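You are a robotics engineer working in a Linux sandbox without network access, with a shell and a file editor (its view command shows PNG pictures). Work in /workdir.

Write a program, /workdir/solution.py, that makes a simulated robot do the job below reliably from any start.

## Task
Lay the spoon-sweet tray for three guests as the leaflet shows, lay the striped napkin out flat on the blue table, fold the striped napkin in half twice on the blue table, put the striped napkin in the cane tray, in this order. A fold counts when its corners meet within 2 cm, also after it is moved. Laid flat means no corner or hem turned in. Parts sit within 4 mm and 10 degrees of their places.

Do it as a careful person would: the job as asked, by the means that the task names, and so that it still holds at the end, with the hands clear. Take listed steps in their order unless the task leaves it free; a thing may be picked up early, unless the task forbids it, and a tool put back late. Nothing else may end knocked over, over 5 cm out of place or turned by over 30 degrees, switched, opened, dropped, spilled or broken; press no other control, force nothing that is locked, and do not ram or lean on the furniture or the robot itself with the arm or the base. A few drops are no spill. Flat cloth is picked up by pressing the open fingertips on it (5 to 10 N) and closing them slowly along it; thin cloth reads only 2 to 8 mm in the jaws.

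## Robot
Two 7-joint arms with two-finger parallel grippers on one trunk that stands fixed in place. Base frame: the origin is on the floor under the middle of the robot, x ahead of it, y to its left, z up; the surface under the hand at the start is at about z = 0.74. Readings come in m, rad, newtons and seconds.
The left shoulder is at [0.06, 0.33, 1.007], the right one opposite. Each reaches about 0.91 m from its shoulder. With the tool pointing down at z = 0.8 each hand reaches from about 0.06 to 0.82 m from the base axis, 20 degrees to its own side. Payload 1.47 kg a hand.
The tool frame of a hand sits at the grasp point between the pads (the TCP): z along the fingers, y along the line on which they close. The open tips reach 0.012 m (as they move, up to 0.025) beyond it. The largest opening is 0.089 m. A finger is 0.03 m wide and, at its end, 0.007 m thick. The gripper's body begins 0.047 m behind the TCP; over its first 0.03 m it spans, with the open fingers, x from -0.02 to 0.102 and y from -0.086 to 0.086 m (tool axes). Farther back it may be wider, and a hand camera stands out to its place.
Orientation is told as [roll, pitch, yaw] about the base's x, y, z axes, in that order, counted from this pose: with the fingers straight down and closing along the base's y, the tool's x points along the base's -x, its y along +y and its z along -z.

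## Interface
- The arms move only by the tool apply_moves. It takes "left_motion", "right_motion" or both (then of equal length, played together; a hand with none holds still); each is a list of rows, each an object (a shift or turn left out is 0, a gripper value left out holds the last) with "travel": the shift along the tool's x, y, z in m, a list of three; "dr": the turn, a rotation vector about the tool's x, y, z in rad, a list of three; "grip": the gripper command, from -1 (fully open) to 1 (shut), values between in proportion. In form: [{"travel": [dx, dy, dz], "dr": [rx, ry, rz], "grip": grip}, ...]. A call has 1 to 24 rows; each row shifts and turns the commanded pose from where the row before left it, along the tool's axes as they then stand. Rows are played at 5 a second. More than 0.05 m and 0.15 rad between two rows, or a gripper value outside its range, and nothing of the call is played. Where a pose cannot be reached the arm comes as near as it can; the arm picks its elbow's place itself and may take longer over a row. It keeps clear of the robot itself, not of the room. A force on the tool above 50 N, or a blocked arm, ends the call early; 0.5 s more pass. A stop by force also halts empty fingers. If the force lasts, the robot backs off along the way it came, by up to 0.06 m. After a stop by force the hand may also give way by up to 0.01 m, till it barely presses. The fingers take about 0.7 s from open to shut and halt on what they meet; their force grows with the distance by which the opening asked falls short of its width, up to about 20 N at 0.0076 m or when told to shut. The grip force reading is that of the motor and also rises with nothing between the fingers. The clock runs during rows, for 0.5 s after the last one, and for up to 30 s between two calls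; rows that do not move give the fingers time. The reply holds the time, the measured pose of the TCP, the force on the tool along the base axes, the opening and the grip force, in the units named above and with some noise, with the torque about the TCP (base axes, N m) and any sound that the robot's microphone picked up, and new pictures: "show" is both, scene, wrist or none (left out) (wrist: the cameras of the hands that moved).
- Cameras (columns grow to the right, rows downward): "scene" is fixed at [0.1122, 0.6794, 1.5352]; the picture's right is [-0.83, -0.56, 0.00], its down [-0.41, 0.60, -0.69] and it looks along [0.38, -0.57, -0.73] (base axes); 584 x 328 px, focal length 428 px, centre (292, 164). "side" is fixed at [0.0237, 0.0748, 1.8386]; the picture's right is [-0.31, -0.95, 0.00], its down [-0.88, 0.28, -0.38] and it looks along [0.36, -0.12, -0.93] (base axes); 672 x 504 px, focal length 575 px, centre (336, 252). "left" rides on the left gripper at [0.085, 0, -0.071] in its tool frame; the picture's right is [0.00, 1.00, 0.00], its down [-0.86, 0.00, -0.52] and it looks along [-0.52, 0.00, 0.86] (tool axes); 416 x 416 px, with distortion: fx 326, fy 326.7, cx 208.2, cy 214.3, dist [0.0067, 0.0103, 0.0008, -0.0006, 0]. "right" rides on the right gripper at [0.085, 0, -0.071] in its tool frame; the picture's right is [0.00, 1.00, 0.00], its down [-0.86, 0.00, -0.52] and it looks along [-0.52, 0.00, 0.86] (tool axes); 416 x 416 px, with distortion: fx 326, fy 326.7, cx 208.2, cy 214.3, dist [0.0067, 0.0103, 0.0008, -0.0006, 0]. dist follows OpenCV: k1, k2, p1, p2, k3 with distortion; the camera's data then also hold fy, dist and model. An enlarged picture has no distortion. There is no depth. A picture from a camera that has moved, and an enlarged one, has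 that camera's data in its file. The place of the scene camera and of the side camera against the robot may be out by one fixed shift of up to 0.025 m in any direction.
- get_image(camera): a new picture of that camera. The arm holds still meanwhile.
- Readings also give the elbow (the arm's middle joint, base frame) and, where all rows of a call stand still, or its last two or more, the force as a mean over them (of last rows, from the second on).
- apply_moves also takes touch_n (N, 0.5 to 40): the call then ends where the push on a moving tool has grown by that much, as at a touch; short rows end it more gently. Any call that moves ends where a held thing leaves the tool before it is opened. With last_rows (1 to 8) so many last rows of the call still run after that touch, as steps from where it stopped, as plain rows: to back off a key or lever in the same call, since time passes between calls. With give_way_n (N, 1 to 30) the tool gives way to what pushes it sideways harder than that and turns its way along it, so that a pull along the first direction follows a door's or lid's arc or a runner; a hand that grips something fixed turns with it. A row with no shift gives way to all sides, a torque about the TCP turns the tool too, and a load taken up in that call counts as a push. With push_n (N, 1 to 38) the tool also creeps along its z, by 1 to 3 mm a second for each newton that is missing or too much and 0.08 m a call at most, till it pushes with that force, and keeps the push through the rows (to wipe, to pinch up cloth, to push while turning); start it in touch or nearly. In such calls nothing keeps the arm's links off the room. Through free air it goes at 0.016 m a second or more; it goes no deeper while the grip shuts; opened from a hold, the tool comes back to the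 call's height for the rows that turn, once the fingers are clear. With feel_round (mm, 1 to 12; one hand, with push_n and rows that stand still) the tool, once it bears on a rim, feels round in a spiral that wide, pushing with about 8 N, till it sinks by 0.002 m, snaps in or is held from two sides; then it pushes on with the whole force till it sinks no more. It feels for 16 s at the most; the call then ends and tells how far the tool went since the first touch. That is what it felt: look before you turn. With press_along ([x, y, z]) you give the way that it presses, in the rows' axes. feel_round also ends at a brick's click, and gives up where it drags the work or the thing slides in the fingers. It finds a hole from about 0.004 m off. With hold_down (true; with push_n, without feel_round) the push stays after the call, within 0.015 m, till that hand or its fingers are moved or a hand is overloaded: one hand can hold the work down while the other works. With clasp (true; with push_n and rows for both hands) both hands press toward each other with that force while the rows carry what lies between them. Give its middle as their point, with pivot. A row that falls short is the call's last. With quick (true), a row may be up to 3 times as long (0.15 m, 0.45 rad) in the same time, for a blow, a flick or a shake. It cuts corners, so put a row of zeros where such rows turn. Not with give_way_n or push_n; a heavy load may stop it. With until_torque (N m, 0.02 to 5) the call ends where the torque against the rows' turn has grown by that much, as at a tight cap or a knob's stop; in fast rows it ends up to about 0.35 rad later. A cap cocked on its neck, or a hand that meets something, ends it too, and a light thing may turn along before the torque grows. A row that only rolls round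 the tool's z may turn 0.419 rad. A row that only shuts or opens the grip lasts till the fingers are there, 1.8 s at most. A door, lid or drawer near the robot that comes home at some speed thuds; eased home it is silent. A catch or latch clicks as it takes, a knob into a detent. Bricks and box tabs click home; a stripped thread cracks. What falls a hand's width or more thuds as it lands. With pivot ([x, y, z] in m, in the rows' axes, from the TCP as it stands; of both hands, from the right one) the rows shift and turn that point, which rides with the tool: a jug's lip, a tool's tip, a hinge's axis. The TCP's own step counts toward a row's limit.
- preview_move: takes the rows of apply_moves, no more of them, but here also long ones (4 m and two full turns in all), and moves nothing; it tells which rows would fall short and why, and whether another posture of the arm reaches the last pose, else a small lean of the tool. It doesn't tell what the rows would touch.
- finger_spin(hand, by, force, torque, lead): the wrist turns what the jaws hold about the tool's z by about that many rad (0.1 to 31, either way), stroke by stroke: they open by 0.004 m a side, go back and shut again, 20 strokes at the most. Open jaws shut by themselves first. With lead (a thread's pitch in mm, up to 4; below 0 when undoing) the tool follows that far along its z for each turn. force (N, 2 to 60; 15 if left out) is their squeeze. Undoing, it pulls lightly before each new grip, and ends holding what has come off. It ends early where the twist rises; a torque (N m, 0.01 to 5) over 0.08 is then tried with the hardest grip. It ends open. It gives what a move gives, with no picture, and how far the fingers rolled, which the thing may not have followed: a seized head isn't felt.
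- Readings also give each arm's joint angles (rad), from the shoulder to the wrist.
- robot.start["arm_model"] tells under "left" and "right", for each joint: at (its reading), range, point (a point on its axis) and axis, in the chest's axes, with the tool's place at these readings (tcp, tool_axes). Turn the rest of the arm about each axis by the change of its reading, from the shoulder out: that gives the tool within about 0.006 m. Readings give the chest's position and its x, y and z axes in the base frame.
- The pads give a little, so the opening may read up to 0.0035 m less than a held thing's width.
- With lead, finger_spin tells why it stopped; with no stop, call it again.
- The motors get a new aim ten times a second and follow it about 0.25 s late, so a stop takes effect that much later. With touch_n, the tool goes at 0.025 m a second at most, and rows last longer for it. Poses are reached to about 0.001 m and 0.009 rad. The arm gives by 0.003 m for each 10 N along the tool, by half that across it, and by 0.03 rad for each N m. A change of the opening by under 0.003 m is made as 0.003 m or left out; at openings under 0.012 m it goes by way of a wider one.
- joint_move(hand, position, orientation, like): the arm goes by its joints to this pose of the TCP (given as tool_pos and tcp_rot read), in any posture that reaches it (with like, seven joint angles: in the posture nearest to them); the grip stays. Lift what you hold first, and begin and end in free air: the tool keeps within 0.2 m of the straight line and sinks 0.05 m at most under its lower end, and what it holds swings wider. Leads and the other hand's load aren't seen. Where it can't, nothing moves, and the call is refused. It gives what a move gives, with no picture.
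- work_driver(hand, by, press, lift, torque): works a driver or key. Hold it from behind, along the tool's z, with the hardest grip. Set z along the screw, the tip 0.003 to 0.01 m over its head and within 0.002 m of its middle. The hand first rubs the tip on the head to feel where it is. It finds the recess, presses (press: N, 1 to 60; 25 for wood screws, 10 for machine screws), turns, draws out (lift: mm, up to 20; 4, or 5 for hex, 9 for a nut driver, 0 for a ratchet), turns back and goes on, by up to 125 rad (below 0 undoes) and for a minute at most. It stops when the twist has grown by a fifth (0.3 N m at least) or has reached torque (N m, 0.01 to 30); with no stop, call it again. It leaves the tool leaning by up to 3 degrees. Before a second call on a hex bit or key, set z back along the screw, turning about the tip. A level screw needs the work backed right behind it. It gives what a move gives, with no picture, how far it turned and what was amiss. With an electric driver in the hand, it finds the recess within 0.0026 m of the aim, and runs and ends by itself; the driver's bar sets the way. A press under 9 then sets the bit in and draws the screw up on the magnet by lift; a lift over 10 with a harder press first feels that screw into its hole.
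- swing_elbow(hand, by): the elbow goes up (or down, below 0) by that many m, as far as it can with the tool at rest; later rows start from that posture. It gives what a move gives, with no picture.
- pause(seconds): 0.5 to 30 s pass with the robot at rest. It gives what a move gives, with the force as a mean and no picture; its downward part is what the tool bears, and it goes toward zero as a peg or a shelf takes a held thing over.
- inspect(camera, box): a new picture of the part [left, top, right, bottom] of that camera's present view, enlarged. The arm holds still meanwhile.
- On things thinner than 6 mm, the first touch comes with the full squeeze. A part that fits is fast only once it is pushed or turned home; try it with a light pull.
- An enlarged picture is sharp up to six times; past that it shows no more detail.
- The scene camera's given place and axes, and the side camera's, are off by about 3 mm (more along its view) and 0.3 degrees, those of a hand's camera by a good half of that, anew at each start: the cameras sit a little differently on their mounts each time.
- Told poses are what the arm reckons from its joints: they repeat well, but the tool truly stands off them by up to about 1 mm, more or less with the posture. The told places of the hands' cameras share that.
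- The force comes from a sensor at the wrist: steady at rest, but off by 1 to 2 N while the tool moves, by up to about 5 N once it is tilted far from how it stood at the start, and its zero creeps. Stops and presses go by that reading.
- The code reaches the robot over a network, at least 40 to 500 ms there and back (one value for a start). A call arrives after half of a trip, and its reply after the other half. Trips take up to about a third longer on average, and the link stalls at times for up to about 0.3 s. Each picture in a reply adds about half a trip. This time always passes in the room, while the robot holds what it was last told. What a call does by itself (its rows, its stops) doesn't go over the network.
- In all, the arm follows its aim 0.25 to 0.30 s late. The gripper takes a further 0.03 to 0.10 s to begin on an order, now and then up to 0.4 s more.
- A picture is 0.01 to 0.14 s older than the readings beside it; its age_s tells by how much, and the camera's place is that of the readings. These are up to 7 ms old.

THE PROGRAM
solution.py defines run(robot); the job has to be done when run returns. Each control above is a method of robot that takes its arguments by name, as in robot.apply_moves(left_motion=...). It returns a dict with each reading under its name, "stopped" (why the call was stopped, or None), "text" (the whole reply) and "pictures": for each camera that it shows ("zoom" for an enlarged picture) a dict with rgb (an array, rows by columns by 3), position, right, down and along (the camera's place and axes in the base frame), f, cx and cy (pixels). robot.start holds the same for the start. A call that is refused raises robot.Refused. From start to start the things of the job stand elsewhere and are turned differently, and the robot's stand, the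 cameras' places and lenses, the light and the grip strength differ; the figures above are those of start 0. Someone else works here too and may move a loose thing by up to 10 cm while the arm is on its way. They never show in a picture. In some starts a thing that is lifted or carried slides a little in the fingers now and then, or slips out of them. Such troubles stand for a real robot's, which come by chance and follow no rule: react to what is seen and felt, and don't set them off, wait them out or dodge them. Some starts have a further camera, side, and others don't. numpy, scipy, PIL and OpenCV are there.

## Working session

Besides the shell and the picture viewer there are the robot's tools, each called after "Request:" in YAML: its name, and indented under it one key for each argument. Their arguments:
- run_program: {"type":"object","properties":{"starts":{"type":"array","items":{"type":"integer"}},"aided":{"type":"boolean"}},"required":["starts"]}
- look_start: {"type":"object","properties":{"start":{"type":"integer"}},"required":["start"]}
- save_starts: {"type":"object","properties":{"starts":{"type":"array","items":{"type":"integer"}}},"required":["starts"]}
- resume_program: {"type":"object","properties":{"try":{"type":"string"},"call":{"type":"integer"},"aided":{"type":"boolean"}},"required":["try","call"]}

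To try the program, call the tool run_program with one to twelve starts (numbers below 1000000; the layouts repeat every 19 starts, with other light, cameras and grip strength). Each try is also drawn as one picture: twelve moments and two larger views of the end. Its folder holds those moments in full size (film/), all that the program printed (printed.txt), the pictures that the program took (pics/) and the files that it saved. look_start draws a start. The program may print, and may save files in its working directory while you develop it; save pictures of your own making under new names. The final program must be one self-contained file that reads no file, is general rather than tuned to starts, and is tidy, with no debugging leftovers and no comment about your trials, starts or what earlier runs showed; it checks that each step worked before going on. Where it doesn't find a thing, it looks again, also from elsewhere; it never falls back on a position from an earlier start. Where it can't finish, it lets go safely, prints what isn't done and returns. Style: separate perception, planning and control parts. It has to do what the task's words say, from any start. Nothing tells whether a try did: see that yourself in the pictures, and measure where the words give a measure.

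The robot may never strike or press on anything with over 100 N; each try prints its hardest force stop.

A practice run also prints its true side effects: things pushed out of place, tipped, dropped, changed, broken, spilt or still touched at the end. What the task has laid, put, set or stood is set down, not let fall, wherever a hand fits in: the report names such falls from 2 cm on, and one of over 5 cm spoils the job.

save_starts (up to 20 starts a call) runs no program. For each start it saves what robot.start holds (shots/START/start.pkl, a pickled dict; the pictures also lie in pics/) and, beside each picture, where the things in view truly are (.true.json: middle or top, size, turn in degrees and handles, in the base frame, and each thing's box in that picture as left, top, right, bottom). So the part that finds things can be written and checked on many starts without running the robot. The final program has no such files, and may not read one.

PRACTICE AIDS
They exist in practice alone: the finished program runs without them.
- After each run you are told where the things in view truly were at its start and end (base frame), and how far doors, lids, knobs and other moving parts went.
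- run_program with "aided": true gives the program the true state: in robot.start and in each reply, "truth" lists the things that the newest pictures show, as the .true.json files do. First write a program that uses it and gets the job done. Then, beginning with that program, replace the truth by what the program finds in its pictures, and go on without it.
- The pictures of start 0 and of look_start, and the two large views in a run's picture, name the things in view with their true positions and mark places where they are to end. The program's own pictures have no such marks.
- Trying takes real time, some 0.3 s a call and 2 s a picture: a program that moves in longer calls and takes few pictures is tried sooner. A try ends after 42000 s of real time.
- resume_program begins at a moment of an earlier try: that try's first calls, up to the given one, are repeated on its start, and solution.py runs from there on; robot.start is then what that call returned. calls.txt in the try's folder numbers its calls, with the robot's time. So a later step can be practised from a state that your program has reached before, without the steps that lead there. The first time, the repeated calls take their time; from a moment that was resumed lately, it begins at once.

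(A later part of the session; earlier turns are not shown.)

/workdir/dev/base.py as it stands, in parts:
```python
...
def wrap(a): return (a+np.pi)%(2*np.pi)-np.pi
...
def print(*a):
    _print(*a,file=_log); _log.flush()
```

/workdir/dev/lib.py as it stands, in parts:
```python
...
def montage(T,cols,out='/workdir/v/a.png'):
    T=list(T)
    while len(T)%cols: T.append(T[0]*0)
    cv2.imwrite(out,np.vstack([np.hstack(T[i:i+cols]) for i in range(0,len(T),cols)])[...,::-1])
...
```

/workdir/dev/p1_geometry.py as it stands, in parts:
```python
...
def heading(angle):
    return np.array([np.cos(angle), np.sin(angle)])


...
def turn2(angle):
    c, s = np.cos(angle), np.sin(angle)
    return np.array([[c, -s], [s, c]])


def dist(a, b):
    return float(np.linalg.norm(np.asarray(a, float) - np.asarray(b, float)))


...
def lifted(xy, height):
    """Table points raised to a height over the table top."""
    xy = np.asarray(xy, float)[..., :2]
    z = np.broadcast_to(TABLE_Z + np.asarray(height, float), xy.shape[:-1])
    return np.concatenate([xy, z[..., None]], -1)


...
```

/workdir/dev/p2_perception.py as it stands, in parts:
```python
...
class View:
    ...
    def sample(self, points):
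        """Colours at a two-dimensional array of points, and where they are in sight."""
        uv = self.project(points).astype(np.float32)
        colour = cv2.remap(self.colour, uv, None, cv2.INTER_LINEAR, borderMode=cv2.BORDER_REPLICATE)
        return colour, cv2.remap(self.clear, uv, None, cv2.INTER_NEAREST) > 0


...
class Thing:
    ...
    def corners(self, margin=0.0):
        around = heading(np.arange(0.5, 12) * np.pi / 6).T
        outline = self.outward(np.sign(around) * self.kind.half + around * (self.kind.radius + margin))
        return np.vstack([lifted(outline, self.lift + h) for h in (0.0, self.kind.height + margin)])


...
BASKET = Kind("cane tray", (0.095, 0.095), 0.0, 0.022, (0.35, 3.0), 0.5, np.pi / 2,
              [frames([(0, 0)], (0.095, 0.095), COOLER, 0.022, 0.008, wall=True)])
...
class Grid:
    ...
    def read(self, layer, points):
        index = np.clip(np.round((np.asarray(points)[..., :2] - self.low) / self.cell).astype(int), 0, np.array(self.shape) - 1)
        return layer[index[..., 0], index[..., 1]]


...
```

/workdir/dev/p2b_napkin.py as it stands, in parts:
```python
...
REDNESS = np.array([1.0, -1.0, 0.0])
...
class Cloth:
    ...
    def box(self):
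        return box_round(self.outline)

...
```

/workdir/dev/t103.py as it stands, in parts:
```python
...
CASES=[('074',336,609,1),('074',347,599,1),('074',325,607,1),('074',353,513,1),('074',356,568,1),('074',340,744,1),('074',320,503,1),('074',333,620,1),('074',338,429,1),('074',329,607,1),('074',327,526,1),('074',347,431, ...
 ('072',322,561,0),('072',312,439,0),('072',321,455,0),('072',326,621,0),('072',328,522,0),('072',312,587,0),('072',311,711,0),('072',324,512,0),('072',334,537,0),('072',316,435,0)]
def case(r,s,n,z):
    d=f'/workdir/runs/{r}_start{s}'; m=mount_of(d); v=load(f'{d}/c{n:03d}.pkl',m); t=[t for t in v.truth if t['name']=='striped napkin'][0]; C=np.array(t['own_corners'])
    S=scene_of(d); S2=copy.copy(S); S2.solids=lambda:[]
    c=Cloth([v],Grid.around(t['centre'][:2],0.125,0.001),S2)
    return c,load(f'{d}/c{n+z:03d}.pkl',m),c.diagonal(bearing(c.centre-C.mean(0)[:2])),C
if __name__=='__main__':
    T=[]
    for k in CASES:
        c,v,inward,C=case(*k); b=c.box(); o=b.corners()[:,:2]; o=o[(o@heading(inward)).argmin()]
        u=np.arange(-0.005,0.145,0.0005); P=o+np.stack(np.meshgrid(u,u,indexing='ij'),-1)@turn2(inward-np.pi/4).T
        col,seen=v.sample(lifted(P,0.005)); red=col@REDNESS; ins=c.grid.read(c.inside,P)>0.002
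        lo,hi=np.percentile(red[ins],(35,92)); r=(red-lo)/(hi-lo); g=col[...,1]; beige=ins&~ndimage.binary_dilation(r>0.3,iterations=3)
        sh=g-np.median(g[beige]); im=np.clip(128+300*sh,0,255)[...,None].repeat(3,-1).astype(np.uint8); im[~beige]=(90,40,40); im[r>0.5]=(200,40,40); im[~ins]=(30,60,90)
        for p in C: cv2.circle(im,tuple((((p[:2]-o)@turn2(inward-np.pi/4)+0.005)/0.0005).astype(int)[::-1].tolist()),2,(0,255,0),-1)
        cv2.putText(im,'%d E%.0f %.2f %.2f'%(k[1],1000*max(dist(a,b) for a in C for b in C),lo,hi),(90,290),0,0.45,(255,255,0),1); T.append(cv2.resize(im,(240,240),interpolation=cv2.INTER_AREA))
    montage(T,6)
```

View /workdir/v/a.png

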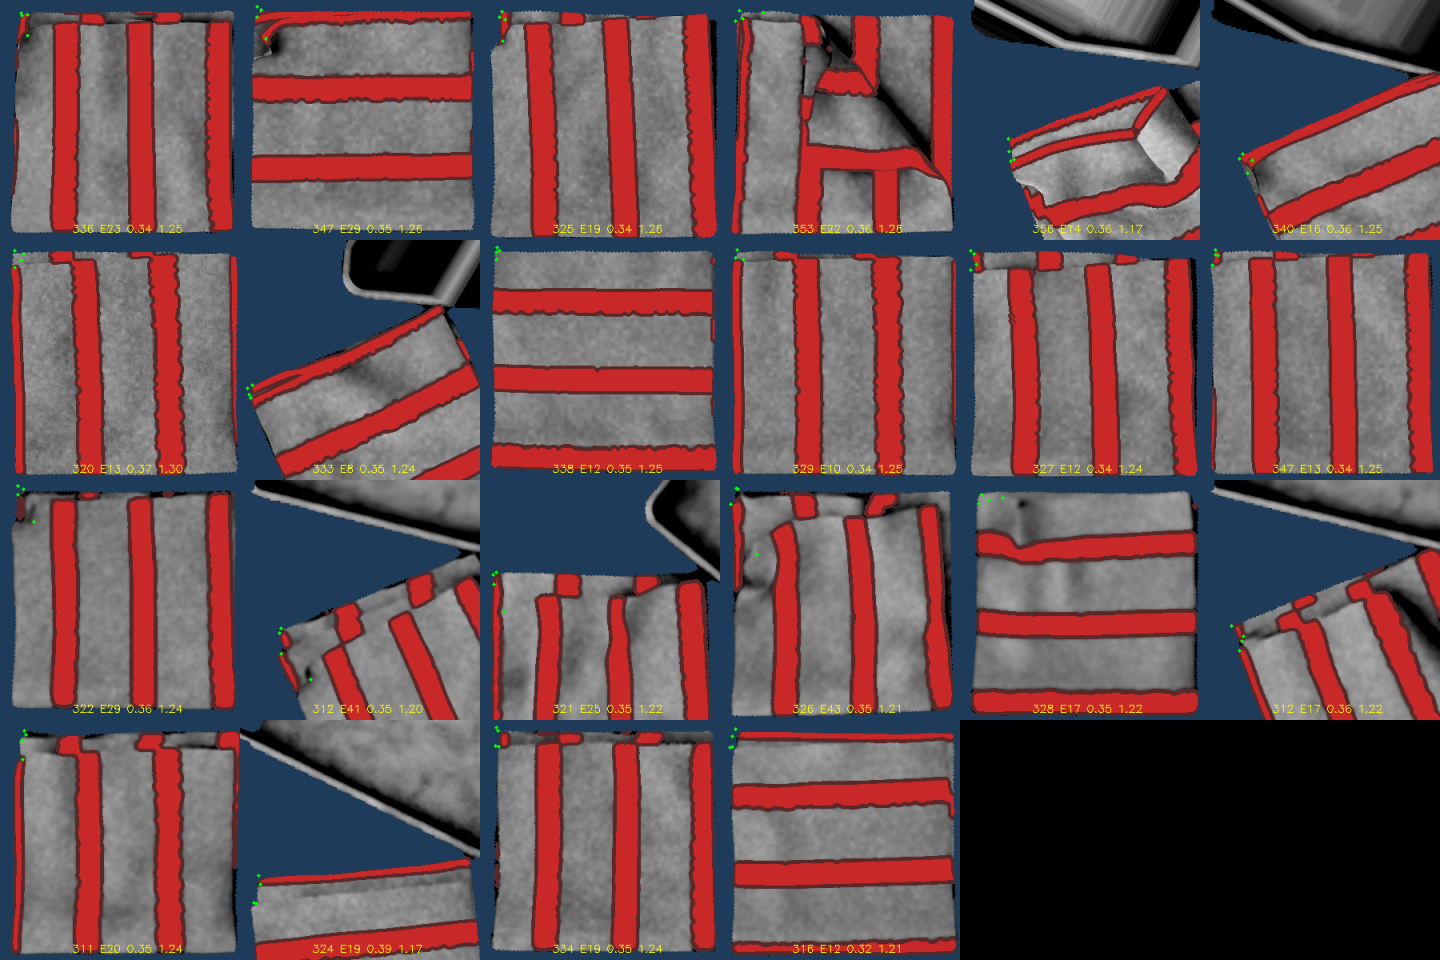

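```bash
cd /workdir/dev; python3 - <<'E'
s=open('t103.py').read()
s=s.replace("S2.solids=lambda:[]","B=[Thing(BASKET,np.array(q['centre'][:2]),np.radians(q['yaw'])) for q in v.truth if q['name']=='cane tray' and 'centre' in q]; S2.solids=lambda:B")
s=s[:s.index("if __name__")]+'''
if __name__=='__main__':
    T=[]
    for k in CASES+[('074',327,644,1),('074',325,743,1),('074',356,722,1),('074',336,609,0),('074',347,599,0),('074',340,744,0)]:
        c,v,inward,C=case(*k); b=c.box(); o=b.corners()[:,:2]; o=o[(o@heading(inward)).argmin()]
        u=np.arange(-0.005,0.155,0.0005); U=np.stack(np.meshgrid(u,u,indexing='ij'),-1); P=o+U@turn2(inward-np.pi/4).T
        col,seen=v.sample(lifted(P,0.005)); red=col@REDNESS; dep=c.grid.read(c.inside,P); ins=dep>0.002
        face=(dep>0.006)&(U.min(-1)>0.012)&seen; R=red>0.8
        best=None
        for a in np.r_[np.arange(-.12,.121,.01),np.pi/2+np.arange(-.12,.121,.01)]:
            t=U[face&R]@heading(a); z=np.exp(2j*np.pi*t/0.0485).mean()
            if best is None or abs(z)>abs(best[0]): best=z,a
        z,a=best; ph=np.angle(z)/2/np.pi*0.0485%0.0485; off=np.abs(wrap(U@heading(a)-ph,0.0485))
        err=np.where(R,off-0.0065,0.0065-off)*face
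        first=0.026+(ph-0.026)%0.0485; spine=np.percentile((U@heading(a))[dep>0],99)+0.001-first
        g=col[...,0]; beige=(dep>0.003)&~ndimage.binary_dilation(red>0.62,iterations=2); sh=(g-np.median(g[beige]))*beige
        near=np.linalg.norm(U,axis=-1); sm=ndimage.gaussian_filter(sh,2); zone=(near<0.04)&(near>0.01)
        sm4=ndimage.gaussian_filter(sh,5)
        print(k[1],k[3],'E%2.0f'%(1000*max(dist(a,b) for a in C for b in C)),'a%.2f'%a,'misfit>2/3/4: %4.0f %4.0f %4.0f'%tuple((err>e).sum()/4 for e in (.002,.003,.004)),'first %.0f spine %.0f'%(1000*first,1000*spine),
          'dark %.2f %.2f area %3.0f %3.0f'%(sm[zone].min(),sm4[zone].min(),(sm[zone]<-0.15).sum()/4,(sm[zone]<-0.25).sum()/4),'all %.2f'%sm4[face].min(),np.round(2000*b.kind.half))
        im=np.clip(128+300*sh,0,255)[...,None].repeat(3,-1).astype(np.uint8); im[~beige]=(90,40,40); im[R]=(200,40,40); im[~ins]=(30,60,90); im=cv2.resize(im[:100,:100],(200,200))
        for p in C: cv2.circle(im,tuple((((p[:2]-o)@turn2(inward-np.pi/4)+0.005)/0.00025).astype(int)[::-1].tolist()),2,(0,255,0),-1)
        cv2.putText(im,'%d E%.0f'%(k[1],1000*max(dist(a,b) for a in C for b in C)),(90,190),0,0.45,(255,255,0),1); T.append(im)
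    montage(T[:21],7)
'''
open('t103.py','w').write(s)
E
OMP_NUM_THREADS=1 python3 t103.py
```

```text
336 1 E23 a1.57 misfit>2/3/4:   10    3    0 first 35 spine 107 dark -0.26 -0.20 area 160   8 all -0.20 [142. 143.]
347 1 E29 a0.01 misfit>2/3/4:   13   13    9 first 51 spine 89 dark -0.42 -0.32 area 218  83 all -0.32 [141. 143.]
325 1 E19 a1.61 misfit>2/3/4:   22    2    0 first 31 spine 109 dark -0.13 -0.06 area   0   0 all -0.27 [145. 145.]
353 1 E22 a1.69 misfit>2/3/4: 2388 1974 1598 first 33 spine 101 dark -0.19 -0.08 area  10   0 all -0.52 [143. 143.]
356 1 E14 a0.03 misfit>2/3/4: 1864 1422 1044 first 60 spine 86 dark -0.09 -0.02 area   0   0 all -0.54 [146. 144.]
340 1 E16 a-0.03 misfit>2/3/4:    0    0    0 first 48 spine 91 dark -0.26 -0.22 area 132   6 all -0.20 [142. 144.]
320 1 E13 a1.61 misfit>2/3/4:    1    0    0 first 48 spine 94 dark -0.07 -0.03 area   0   0 all -0.11 [144. 145.]
333 1 E 8 a0.03 misfit>2/3/4:    1    0    0 first 57 spine 87 dark -0.08 -0.05 area   0   0 all -0.18 [142. 145.]
338 1 E12 a-0.01 misfit>2/3/4:   17    0    0 first 33 spine 107 dark -0.06 -0.05 area   0   0 all -0.07 [142. 144.]
329 1 E10 a1.59 misfit>2/3/4:    7    0    0 first 49 spine 93 dark -0.14 -0.09 area   0   0 all -0.11 [144. 144.]
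327 1 E12 a1.60 misfit>2/3/4:   42   20   14 first 33 spine 109 dark -0.16 -0.10 area  12   0 all -0.20 [145. 145.]
347 1 E13 a1.59 misfit>2/3/4:    8    0    0 first 33 spine 106 dark -0.06 -0.02 area   0   0 all -0.08 [143. 142.]
322 0 E29 a1.58 misfit>2/3/4:   14    2    0 first 35 spine 108 dark -0.25 -0.18 area  96   0 all -0.17 [140. 144.]
312 0 E41 a1.57 misfit>2/3/4:  611  487  382 first 36 spine 109 dark -0.34 -0.21 area  48  14 all -0.45 [148. 145.]
321 0 E25 a1.58 misfit>2/3/4:  564  356  208 first 34 spine 105 dark -0.02 -0.01 area   0   0 all -0.22 [144. 142.]
326 0 E43 a1.59 misfit>2/3/4:  591  456  300 first 33 spine 106 dark -0.38 -0.19 area  84  34 all -0.24 [145. 142.]
328 0 E17 a0.01 misfit>2/3/4:  144   76   47 first 37 spine 107 dark -0.34 -0.22 area  54  15 all -0.19 [144. 145.]
312 0 E17 a1.63 misfit>2/3/4:  644  409  242 first 44 spine 97 dark -0.28 -0.20 area 101  13 all -0.60 [147. 147.]
311 0 E20 a1.58 misfit>2/3/4:   84   64   52 first 50 spine 94 dark -0.33 -0.17 area  90  24 all -0.19 [143. 147.]
324 0 E19 a-0.00 misfit>2/3/4:    0    0    0 first 50 spine 96 dark -0.10 -0.06 area   0   0 all -0.10 [146. 144.]
334 0 E19 a1.56 misfit>2/3/4:    4    1    0 first 38 spine 106 dark -0.20 -0.13 area  34   0 all -0.08 [141. 144.]
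316 0 E12 a0.03 misfit>2/3/4:  188   76   11 first 44 spine 101 dark -0.05 -0.02 area   0   0 all -0.07 [144. 144.]
327 1 E19 a1.53 misfit>2/3/4: 2129 1700 1335 first 48 spine 91 dark -0.20 -0.13 area   4   0 all -0.87 [150. 140.]
325 1 E14 a-0.09 misfit>2/3/4: 1483 1192  934 first 37 spine 100 dark -0.16 -0.08 area   4   0 all -0.55 [143. 142.]
356 1 E12 a1.69 misfit>2/3/4: 2462 2013 1627 first 34 spine 102 dark -0.02 0.00 area   0   0 all -0.52 [142. 144.]
336 0 E23 a1.57 misfit>2/3/4:   11    3    0 first 35 spine 107 dark -0.39 -0.26 area 222  49 all -0.23 [142. 143.]
347 0 E29 a0.01 misfit>2/3/4:   10   10    7 first 51 spine 89 dark -0.41 -0.34 area 303 109 all -0.34 [141. 143.]
340 0 E16 a-0.03 misfit>2/3/4:    0    0    0 first 48 spine 91 dark -0.29 -0.23 area 188  13 all -0.22 [142. 144.]
```

View /workdir/v/a.png

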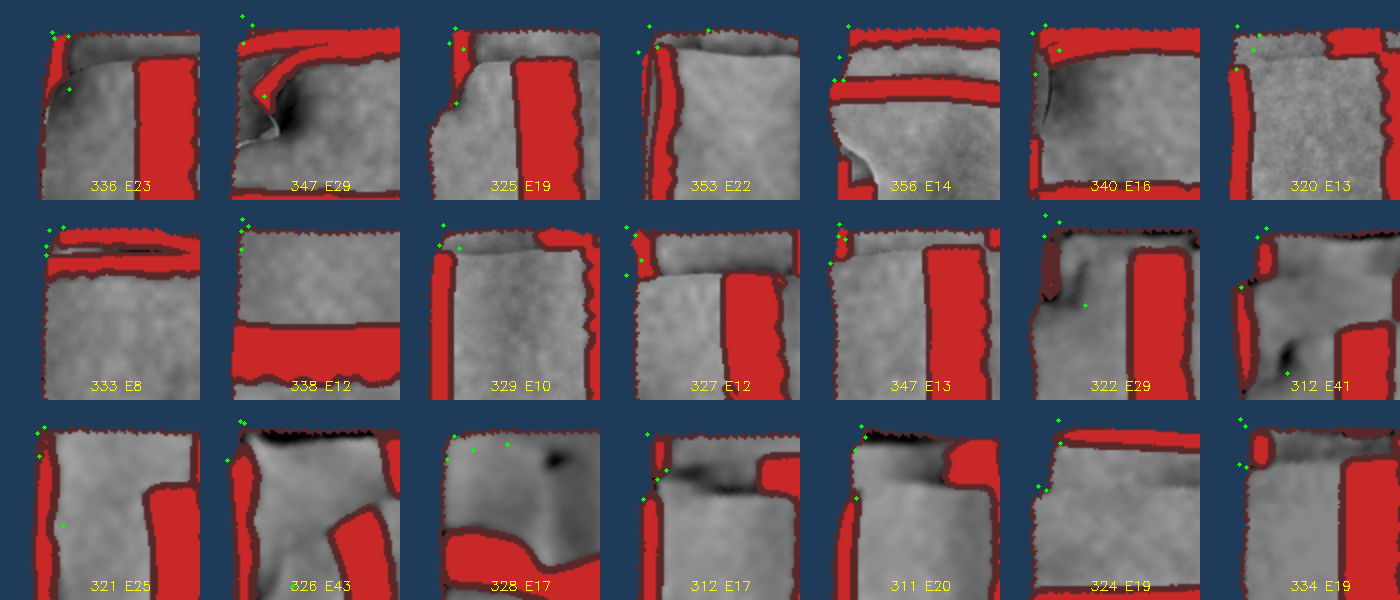

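```bash
cd /workdir/dev; grep -h "FORKS end" ../runs/074*/log.txt | cut -c28-150; OMP_NUM_THREADS=1 python3 s.py '074*' | cut -c1-900
```

```text
-1 y2.8 yaw0 tilt1', 'x-24 y-1.4 yaw0 tilt2', 'x24 y3.1 yaw0 tilt2']
-1 y2.8 yaw0 tilt1', 'x-24 y-1.4 yaw0 tilt2', 'x24 y3.1 yaw0 tilt2']
-24 y1.8 yaw0 tilt2', 'x0 y1.1 yaw0 tilt2', 'x25 y1.5 yaw0 tilt2']
-24 y1.8 yaw0 tilt2', 'x0 y1.1 yaw0 tilt2', 'x25 y1.5 yaw0 tilt2']
-24 y1.8 yaw0 tilt2', 'x0 y1.1 yaw0 tilt2', 'x25 y1.5 yaw0 tilt2']
-24 y1.8 yaw0 tilt2', 'x0 y1.1 yaw0 tilt2', 'x25 y1.5 yaw0 tilt2']
-1 y2.0 yaw0 tilt2', 'x-25 y2.1 yaw0 tilt2', 'x23 y1.9 yaw0 tilt2']
-1 y2.0 yaw0 tilt2', 'x-25 y2.1 yaw0 tilt2', 'x23 y1.9 yaw0 tilt2']
-1 y2.0 yaw0 tilt2', 'x-25 y2.1 yaw0 tilt2', 'x23 y1.9 yaw0 tilt2']
-24 y-1.7 yaw0 tilt1', 'x0 y-1.7 yaw0 tilt2', 'x23 y-0.5 yaw1 tilt0']
-24 y-1.7 yaw0 tilt1', 'x0 y-1.7 yaw0 tilt2', 'x23 y-0.5 yaw1 tilt0']
-24 y-1.7 yaw0 tilt1', 'x0 y-1.7 yaw0 tilt2', 'x23 y-0.5 yaw1 tilt0']
-24 y-2.3 yaw0 tilt2', 'x0 y-2.5 yaw0 tilt2', 'x23 y-1.7 yaw0 tilt2']
-24 y-2.3 yaw0 tilt2', 'x0 y-2.5 yaw0 tilt2', 'x23 y-1.7 yaw0 tilt2']
-25 y-2.9 yaw0 tilt3', 'x0 y1.9 yaw0 tilt2', 'x24 y1.8 yaw0 tilt1']
-25 y-2.9 yaw0 tilt3', 'x0 y1.9 yaw0 tilt2', 'x24 y1.8 yaw0 tilt1']
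-25 y-2.9 yaw0 tilt3', 'x0 y1.9 yaw0 tilt2', 'x24 y1.8 yaw0 tilt1']
-1 y-3.9 yaw0 tilt2', 'x-25 y-2.7 yaw0 tilt1', 'x24 y-3.0 yaw0 tilt2']
-1 y-3.9 yaw0 tilt2', 'x-25 y-2.7 yaw0 tilt1', 'x24 y-3.0 yaw0 tilt2']
-1 y0.1 yaw0 tilt0', 'x-25 y2.0 yaw0 tilt2', 'x24 y2.3 yaw0 tilt2']
-1 y0.1 yaw0 tilt0', 'x-25 y2.0 yaw0 tilt2', 'x24 y2.3 yaw0 tilt2']
-1 y0.1 yaw0 tilt0', 'x-25 y2.0 yaw0 tilt2', 'x24 y2.3 yaw0 tilt2']
-1 y1.3 yaw0 tilt2', 'x-24 y2.1 yaw0 tilt2', 'x24 y1.4 yaw0 tilt2']
-1 y1.3 yaw0 tilt2', 'x-24 y2.1 yaw0 tilt2', 'x24 y1.4 yaw0 tilt2']
-1 y1.3 yaw0 tilt2', 'x-24 y2.1 yaw0 tilt2', 'x24 y1.4 yaw0 tilt2']
-1 y1.3 yaw0 tilt2', 'x-24 y2.1 yaw0 tilt2', 'x24 y1.4 yaw0 tilt2']
-1 y-2.6 yaw0 tilt2', 'x-24 y-2.4 yaw0 tilt2', 'x24 y-0.5 yaw0 tilt0']
-1 y-2.6 yaw0 tilt2', 'x-24 y-2.4 yaw0 tilt2', 'x24 y-0.5 yaw0 tilt0']
-24 y-2.7 yaw0 tilt2', 'x0 y-2.3 yaw0 tilt2', 'x28 y-2.2 yaw0 tilt6']
-24 y-2.7 yaw0 tilt2', 'x0 y-2.3 yaw0 tilt2', 'x28 y-2.2 yaw0 tilt6']
4 y1.9 yaw0 tilt2', 'x0 y1.6 yaw0 tilt2', 'x24 y1.2 yaw0 tilt2']
4 y1.9 yaw0 tilt2', 'x0 y1.6 yaw0 tilt2', 'x24 y1.2 yaw0 tilt2']
4 y1.9 yaw0 tilt2', 'x0 y1.6 yaw0 tilt2', 'x24 y1.2 yaw0 tilt2']
4 y1.9 yaw0 tilt2', 'x0 y1.6 yaw0 tilt2', 'x24 y1.2 yaw0 tilt2']
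320 L16 TRAY-DONE#335@19m .34 t .43 S .66 S .78 S 1.00(d8) S 1.00(d10) w 1.02(d5) 
   FOLD#451@37m [469:140x280 d4 e5,9] > [480:140x279 d32 e6,9] > [491:141x280 d34 e5,9] sc2.0 [503:144x145 d3 E13] ALL-DONE#505@49m > <#513 again> .28 t .42 S .96(d34) S 1.01(d15) w 1.01(d14) FLIP .63 S <#618 TROUBLE time>
325 L2 <#99 it does not go in> <#135 it slipped in the fingers> TRAY-DONE#421@21m .34 t .35 <#489 the fingers met something> .36 S .73 S .96(d13) S 1.02(d10) S 1.03(d5) 
   FOLD#566@38m [584:140x281 d4 e5,11] > [595:140x278 d26 e5,19] sc2.3 [607:145x145 d6 E19] ALL-DONE#609@46m > <#617 again> .28 t .34 S .59 S 1.04(d9) w 1.04(d4) 
   FOLD#703@62m [721:141x283 d6 e1,13] > [731:141x279 d31 e2,14] sc2.0 [743:143x143 d4 E14] > [756:141x142 d18 E20] > [767:142x142 d15 E20] sc3.1 STOW29 laid True 783 E14 NAPKIN-DONE#794@79m
327 L4 <#46 the jaws missed it> TRAY-DONE#407@21m .32 t .33 S .60 S 1.03(d2) 
   FOLD#486@31m [503:142x283 d5 e5,7] > [514:141x280 d19 e4,8] sc2.0 [526:144x145 d2 E12] ALL-DONE#528@38m > <#535 again> .28 t .24 t .40 S .69 S 1.00(d6) 
   FOLD#604@57m [621:139x283 d6 e8,9] > [632:143x281 d17 e7,9] sc2.0 [644:139x151 d6 E19] > [656:140x149 d31 E22] > [668:140x149 d26 E23] > [682:140x149 d23 E23] > [694:140x149 d25 E23] > [705:138x151 d15 E19] <#707 it does not lie ready at the tab> [709:139x151 d14 E19] > <#729 TROUBLE time>
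329 L6 <#138 the jaws missed it> TRAY-DONE#352@19m .33 t .36 S .47 S .40 S .58 S .81 S 1.02(d10) w 1.02(d9) S 1.02(d10) w 1.02(d9) FLIP .62 S 1.03(d11) w 1.03(d6) 
   FOLD#564@56m [583:140x282 d5 e3,10] > [594:140x281 d18 e8,11] sc2.0 [607:144x144 d5 E10] > [619:143x144 d14 E14] [634:142x144 d12 E14] sc3.2 STOW84 laid True 650 E11 NAPKIN-DONE#652@72m
333 L10 TRAY-DONE#423@18m .34 t .38 t .34 S .40 S .80 S 1.01(d8) w 1.02(d7) S 1.01(d9) w 1.04(d6) 
   FOLD#568@38m [586:141x282 d6 e1,6] > [598:141x284 d19 e4,6] > [608:141x284 d17 e4,6] sc2.1 [620:142x145 d4 E8] ALL-DONE#622@48m > <#629 again> .27 t .34 S .50 S .69 <#696 the jaws missed it> .69 S .83 > .69 S <#756 TROUBLE time>
336 L13 <#50 the jaws missed it> TRAY-DONE#305@17m .33 t .34 > .32 t .33 t .52 S .84 > .77 S .92 S .93 S .92 > .78 S .86 S .99(d16) w 1.01(d13) w 1.01(d9) w 1.01(d9) w 1.01(d8) S 1.03(d5) 
   FOLD#560@60m [577:142x284 d8 e2,2] > [587:142x279 d20 e2,6] > [597:141x282 d16 e2,6] sc2.3 [609:142x143 d3 E23] > [622:141x142 d11 E27] sc3.5 STOW34 laid True 638 E23 NAPKIN-DONE#649@77m
338 L15 TRAY-DONE#325@18m .33 t .43 S .83 S 1.01(d4) 
   FOLD#391@27m [407:141x282 d3 e5,12] > [417:140x279 d19 e5,15] sc2.4 [429:142x144 d2 E12] ALL-DONE#431@34m > <#438 again> .27 t .42 S .44 t .53 t .46 t .46 t .47 t .41 t .33 t .33 t <#575 TROUBLE time>
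340 L17 <#189 it slipped in the fingers> <#255 it slipped in the fingers> <#452 it does not go in> TRAY-DONE#588@30m .33 t .35 S .48 S .78 S 1.01(d7) w 1.01(d3) 
   FOLD#691@48m [709:141x283 d5 e6,10] > [722:141x280 d20 e8,10] > [732:140x281 d18 e7,10] sc2.4 [744:142x143 d13 E16] > [756:143x145 d14 E25] sc3.2 STOW45 laid True 772 E16 NAPKIN-DONE#783@66m
347 L5 TRAY-DONE#303@15m .33 t .44 S .81 S .99(d5) S 1.05(d4) 
   FOLD#389@26m [407:142x281 d4 e3,4] > [419:141x281 d27 e3,6] sc2.0 [431:142x143 d3 E13] ALL-DONE#433@33m > <#440 again> .27 t .54 S .75 S .99(d26) w .99(d25) FLIP .61 S 1.03(d14) w 1.03(d9) w 1.04(d6) 
   FOLD#556@56m [574:141x279 d3 e7,10] > [587:141x282 d24 e9,23] sc2.4 [599:141x143 d4 E29] > [611:143x143 d15 E35] sc3.5 STOW87 laid True 627 E27 NAPKIN-DONE#638@73m
351 L9 TRAY-DONE#330@18m .33 t .36 t .34 S .50 S .81 S .99(d8) w 1.00(d8) w 1.00(d5) S 1.03(d4) S 1.04(d8) w 1.04(d5) 
   FOLD#489@44m [505:141x284 d11 e3,10] [508:142x284 d11 e3,10] S .51 t <#534 the jaws missed it> .52 t .38 S .52 S .51 S <#613 TROUBLE time>
353 L11 TRAY-DONE#346@18m .37 t .39 > .37 S .52 S .99(d9) S 1.01(d5) S 1.03(d3) 
   FOLD#462@36m [478:140x281 d5 e5,10] > [491:143x284 d21 e5,10] > [501:141x284 d16 e5,11] sc2.0 [513:143x143 d3 E22] ALL-DONE#515@46m > <#522 again> .27 t <#533 the jaws missed it> .27 t .26 t .29 t .35 S .44 S <#617 TROUBLE time>
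356 L14 TRAY-DONE#405@20m .35 t .43 S .65 S .99(d10) w .99(d6) S .97(d4) S 1.03(d4) 
   FOLD#525@36m [545:142x282 d3 e7,15] > [556:141x280 d35 e6,13] sc2.3 [568:144x146 d4 E14] ALL-DONE#570@45m > <#578 again> .27 t .35 S .69 S .68 S .72 > .66 S 1.01(d5) 
   FOLD#680@69m [699:140x279 d3 e5,9] > [710:141x280 d31 e6,10] sc2.1 [722:142x144 d4 E12] > [735:140x144 d11 E14] sc3.7 STOW48 laid True 751 E18 NAPKIN-DONE#762@84m
```

```bash
cd /workdir/dev; sed -n 305,455p p3b_napkin.py
```

```text
            best = merit, Carry(dict(zip(pinches, chosen)), dict(zip(pinches, turns)), up, down, margin)
    return best[1]


def plan_tug(cloth, tip, style, hanging, site, solids):
    """One hand draws a tip of the napkin across its site: low over the table, or with a length of it hanging."""
    across = turn2(np.pi / 2) @ tip.outward
    pinch, carries = Pinch(pinch_near(cloth, tip.xy, across, replace(style, cover=style.cover ** 2)), across, style), []
    first = Line(pinch.xy, bearing(tip.outward), 0.0)
    for swing, radius in itertools.product((1.1, 1.4, 0.7, 1.8, 0.0, -0.7, -1.4, -1.8, 2.4, -2.4), (0.14, 0.1)):
        last = Line(site.xy + radius * heading(first.yaw + swing), first.yaw + (1 if hanging else 0.6) * swing, 0.0, 0.006)
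        down = drape(last, 1, hanging, 0.0) if hanging else [replace(last, height=0.025), last]
        up = hoist(first, down[0]) if hanging else [replace(first, height=0.025)]
        carries.append(plan_carry({"right": pinch}, first, up, down, solids))
        if hanging:
            carries[-1].margin = min(carries[-1].margin, 0.3 * (room_along(down, solids) - 0.03))
        if carries[-1].margin > 0.008:
            break
    return max(carries, key=lambda carry: carry.margin)


def hem_pinches(cloth, hem, style):
    """Pinches that plough up the ends of a hem, the line that the hands then hold,
    the way ahead (1) or back (-1) that leads out of the napkin, and how much of it will hang."""
    way, pinches = -np.sign((cloth.centre - hem.middle) @ heading(hem.yaw)), {}
    for hand in HANDS:
        inward = -way * heading(hem.yaw + way * SIDE[hand] * style.turn)
        pinches[hand] = Pinch(pinch_near(cloth, hem.end(hand), inward, style), inward, style, inward * style.opening / 2)
    first = Line.between(*(pinches[hand].xy + pinches[hand].shift for hand in HANDS))
    return pinches, first, way, NAPKIN_SIDE - style.opening * np.cos(style.turn) - style.inset - 0.005


def plan_spreading(cloth, left, right, style, site, table, solids):
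    """Both hands take two tips, let the napkin hang from them, and draw it onto its site:
    over the table's edge if they hold its far side."""
    (pinches, first, way, hanging), carries = hem_pinches(cloth, Line.between(left.xy, right.xy), style), []
    last = Line(site.outward((way * (hanging - NAPKIN_SIDE / 2), 0)), first.yaw + wrap(site.yaw - first.yaw), first.span, 0.004)
    landings = [over_edge(table, last, hanging, aside) for aside in (0.0, -0.2, 0.2) if way > 0]
    landings += [drape(replace(last, middle=last.middle + aside * heading(last.yaw + np.pi / 2)), way, hanging, run)
                 for run, aside in ((0.04, 0.0), (0.02, 0.0), (0.0, 0.0), (0.0, 0.025))]
    for down in landings:
        widest = [replace(line, span=NAPKIN_SIDE + 0.006) for line in down]
        carries.append(plan_carry(pinches, first, hoist(first, down[0]), widest, solids))
        if down[0].tilt:
            carries[-1].margin = min(carries[-1].margin, room_to_land(widest, solids))
        if carries[-1].margin > (0.002 if down[0].tilt else 0.008):
            break
    return max(carries, key=lambda carry: carry.margin)


@dataclass
class Stroke:
    """The poses through which one hand goes while its fingertips press on the napkin."""
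    hand: str
    poses: list
    margin: float


def plan_wipe(flaw, solids):
    """As the jaws open, one finger keeps pressing on its spot and the other skims outward over a flaw."""
    anchor, wipes = lifted(flaw.xy - max(0.073, 2 * flaw.depth + 0.025) * flaw.outward, 0.001), []
    for hand, side in itertools.product(HANDS[::-1], (1, -1)):
        poses = []
        for opening in WIPE_OPENINGS:
            lean = flaw.outward * np.arcsin(0.0016 / (opening + 0.007))
            pose = Pose([0, 0, 0], bearing(side * flaw.outward) - np.pi / 2, lean)
            poses.append(pose.at(anchor - pose.R @ (0.0, -side * (opening / 2 + 0.007), tip_length(opening))))
        margin = min(*(room_alone(hand, pose.moved(up=up)) for pose in poses[::len(poses) - 1] for up in (0.0, 0.05)),
                     *(clearance([pose], hand_points(opening), solids)[0] for pose, opening in zip(poses, WIPE_OPENINGS)))
        wipes.append(Stroke(hand, poses, margin))
    return max(wipes, key=lambda wipe: min(wipe.margin, 0.01))


def plan_sliding(stops, table, solids):
    """Open jaws press on the napkin's middle and take it through stops, each a place and the turn up to there."""
    strokes = []
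    for hand, yaw in itertools.product(HANDS[::-1], np.arange(8) * np.pi / 4):
        poses = [Pose(lifted(xy, tip_length(PRESS_OPENING)), yaw + turned) for xy, turned in stops]
        twists = np.array([arm_posture(hand, pose)[2] for pose in poses])
        fingertips = poses[-1].xy + np.vstack([side * (FINGERTIP + (0, PRESS_OPENING / 2)) for side in (-1, 1)]) @ turn2(poses[-1].yaw).T
        strokes.append(Stroke(hand, poses, min(*(room_alone(hand, pose) for pose in poses), 2 - np.abs(np.diff(twists)).max(),
                                               clearance(poses, hand_points(PRESS_OPENING), solids).min(),
                                               0.005 - table.gap(fingertips).max())))
    return max(strokes, key=lambda stroke: min(stroke.margin, 0.02))


def turning_at(xy, turn):
    """Stops that turn the napkin on the spot."""
    return [(xy, turn * part) for part in np.linspace(0, 1, 8)]


def edge_merit(cloth, a, b):
    """How likely two tips are the ends of one of the napkin's hems."""
    length, ahead = dist(a.xy, b.xy), turn2(np.pi / 2) @ unit(b.xy - a.xy)
    across = (cloth.outline - a.xy) @ ahead
    beyond = min(across.max(), -across.min())
    if length < 0.12:
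        return -np.inf
    return (sum(tip.likeness + 0.5 * min(tip.turn, 1.4) for tip in (a, b)) - 25 * beyond
            - (20 if cloth.share > 0.8 else 6) * max(NAPKIN_SIDE - 0.005 - length, 0) - 30 * max(length - NAPKIN_SIDE - 0.012, 0))


def is_among(tip, spots):
    return any(dist(tip.xy, spot) < 0.07 for spot in spots)


def choose_tug(cloth, shunned, first):
    """The tip to draw out with one hand: at first the one nearest to the robot, later a true corner at none of the shunned spots."""
    return max(cloth.tips(), key=lambda tip: min(tip.turn, 1.0) + 2 * tip.likeness * (not first) - is_among(tip, shunned)
               - (8 if first else 3) * dist(tip.xy, (0.2, 0.0)))


def choose_spreading(cloth, shunned, stuck, style, site, table, solids):
    """The carry by the likeliest hem that both hands reach, rather one that ends at none of the shunned spots,
    least of all at two if the work is stuck; and the turn of the napkin that would bring a much better hem to the front."""
    def merit(pair):
        old = [is_among(tip, shunned) for tip in pair]
        return edge_merit(cloth, *pair) - 0.3 * sum(old) - 3 * (stuck and all(old))

    pairs = sorted((pair for pair in itertools.permutations(cloth.tips(), 2) if merit(pair) > -0.5), key=merit, reverse=True)
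    if not pairs:
        return None, 0.0
    best = Line.between(*(tip.xy for tip in pairs[0]))
    turn = wrap(site.yaw - best.yaw - np.pi * ((cloth.centre - best.middle) @ heading(best.yaw) < 0))
    gain = 0.25 if cloth.share > 0.7 else 2.0
    for left, right in pairs:
        if abs(wrap(Line.between(left.xy, right.xy).yaw - site.yaw)) < 2.1:
            carry = plan_spreading(cloth, left, right, style, site, table, solids)
            note('EDGE', left, right, merit((left, right)), carry.margin, 'best', merit(pairs[0]))
            if carry.margin > -0.002:
                return carry, turn * (merit(pairs[0]) > merit((left, right)) + gain)
    return None, turn * (merit(pairs[0]) > gain - 0.5)


def plan_flip(cloth, flaw, site, solids):
    """Both hands let the napkin hang by a hem far from a flaw, lay its lower part down on its face,
    and the rest back over that."""
    corners, carries = cloth.corners(), []
    hems = [Line.between(corners[k], corners[k - step]) for k in range(4) for step in (1, 3)]
    for hem, shift in itertools.product(hems, patch((0.0, -0.04, 0.04), (0.02, -0.01))):
        if dist(hem.middle, flaw.xy) > 0.22 and abs(wrap(hem.yaw - site.yaw)) < 2.2:
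            pinches, first, way, hanging = hem_pinches(cloth, replace(hem, span=hem.span - 0.008), PLAIN)
            middle, upper = Line(site.outward(shift), first.yaw + wrap(site.yaw - first.yaw), first.span), hanging - 0.17
            turning = middle.moved(-way * 0.115, upper + 0.004)
            down = touching_down(turning.moved(-way * upper, 0), -way, hanging, 0.04) + [
                turning, middle.moved(-way * 0.03, 0.03), middle.moved(0, 0.018), middle.moved(0, 0.008)]
            carries.append(plan_carry(pinches, first, hoist(first, down[0]), down, solids))
            if carries[-1].margin > 0.006:
                break
    return max(carries, key=lambda carry: carry.margin, default=None)
```

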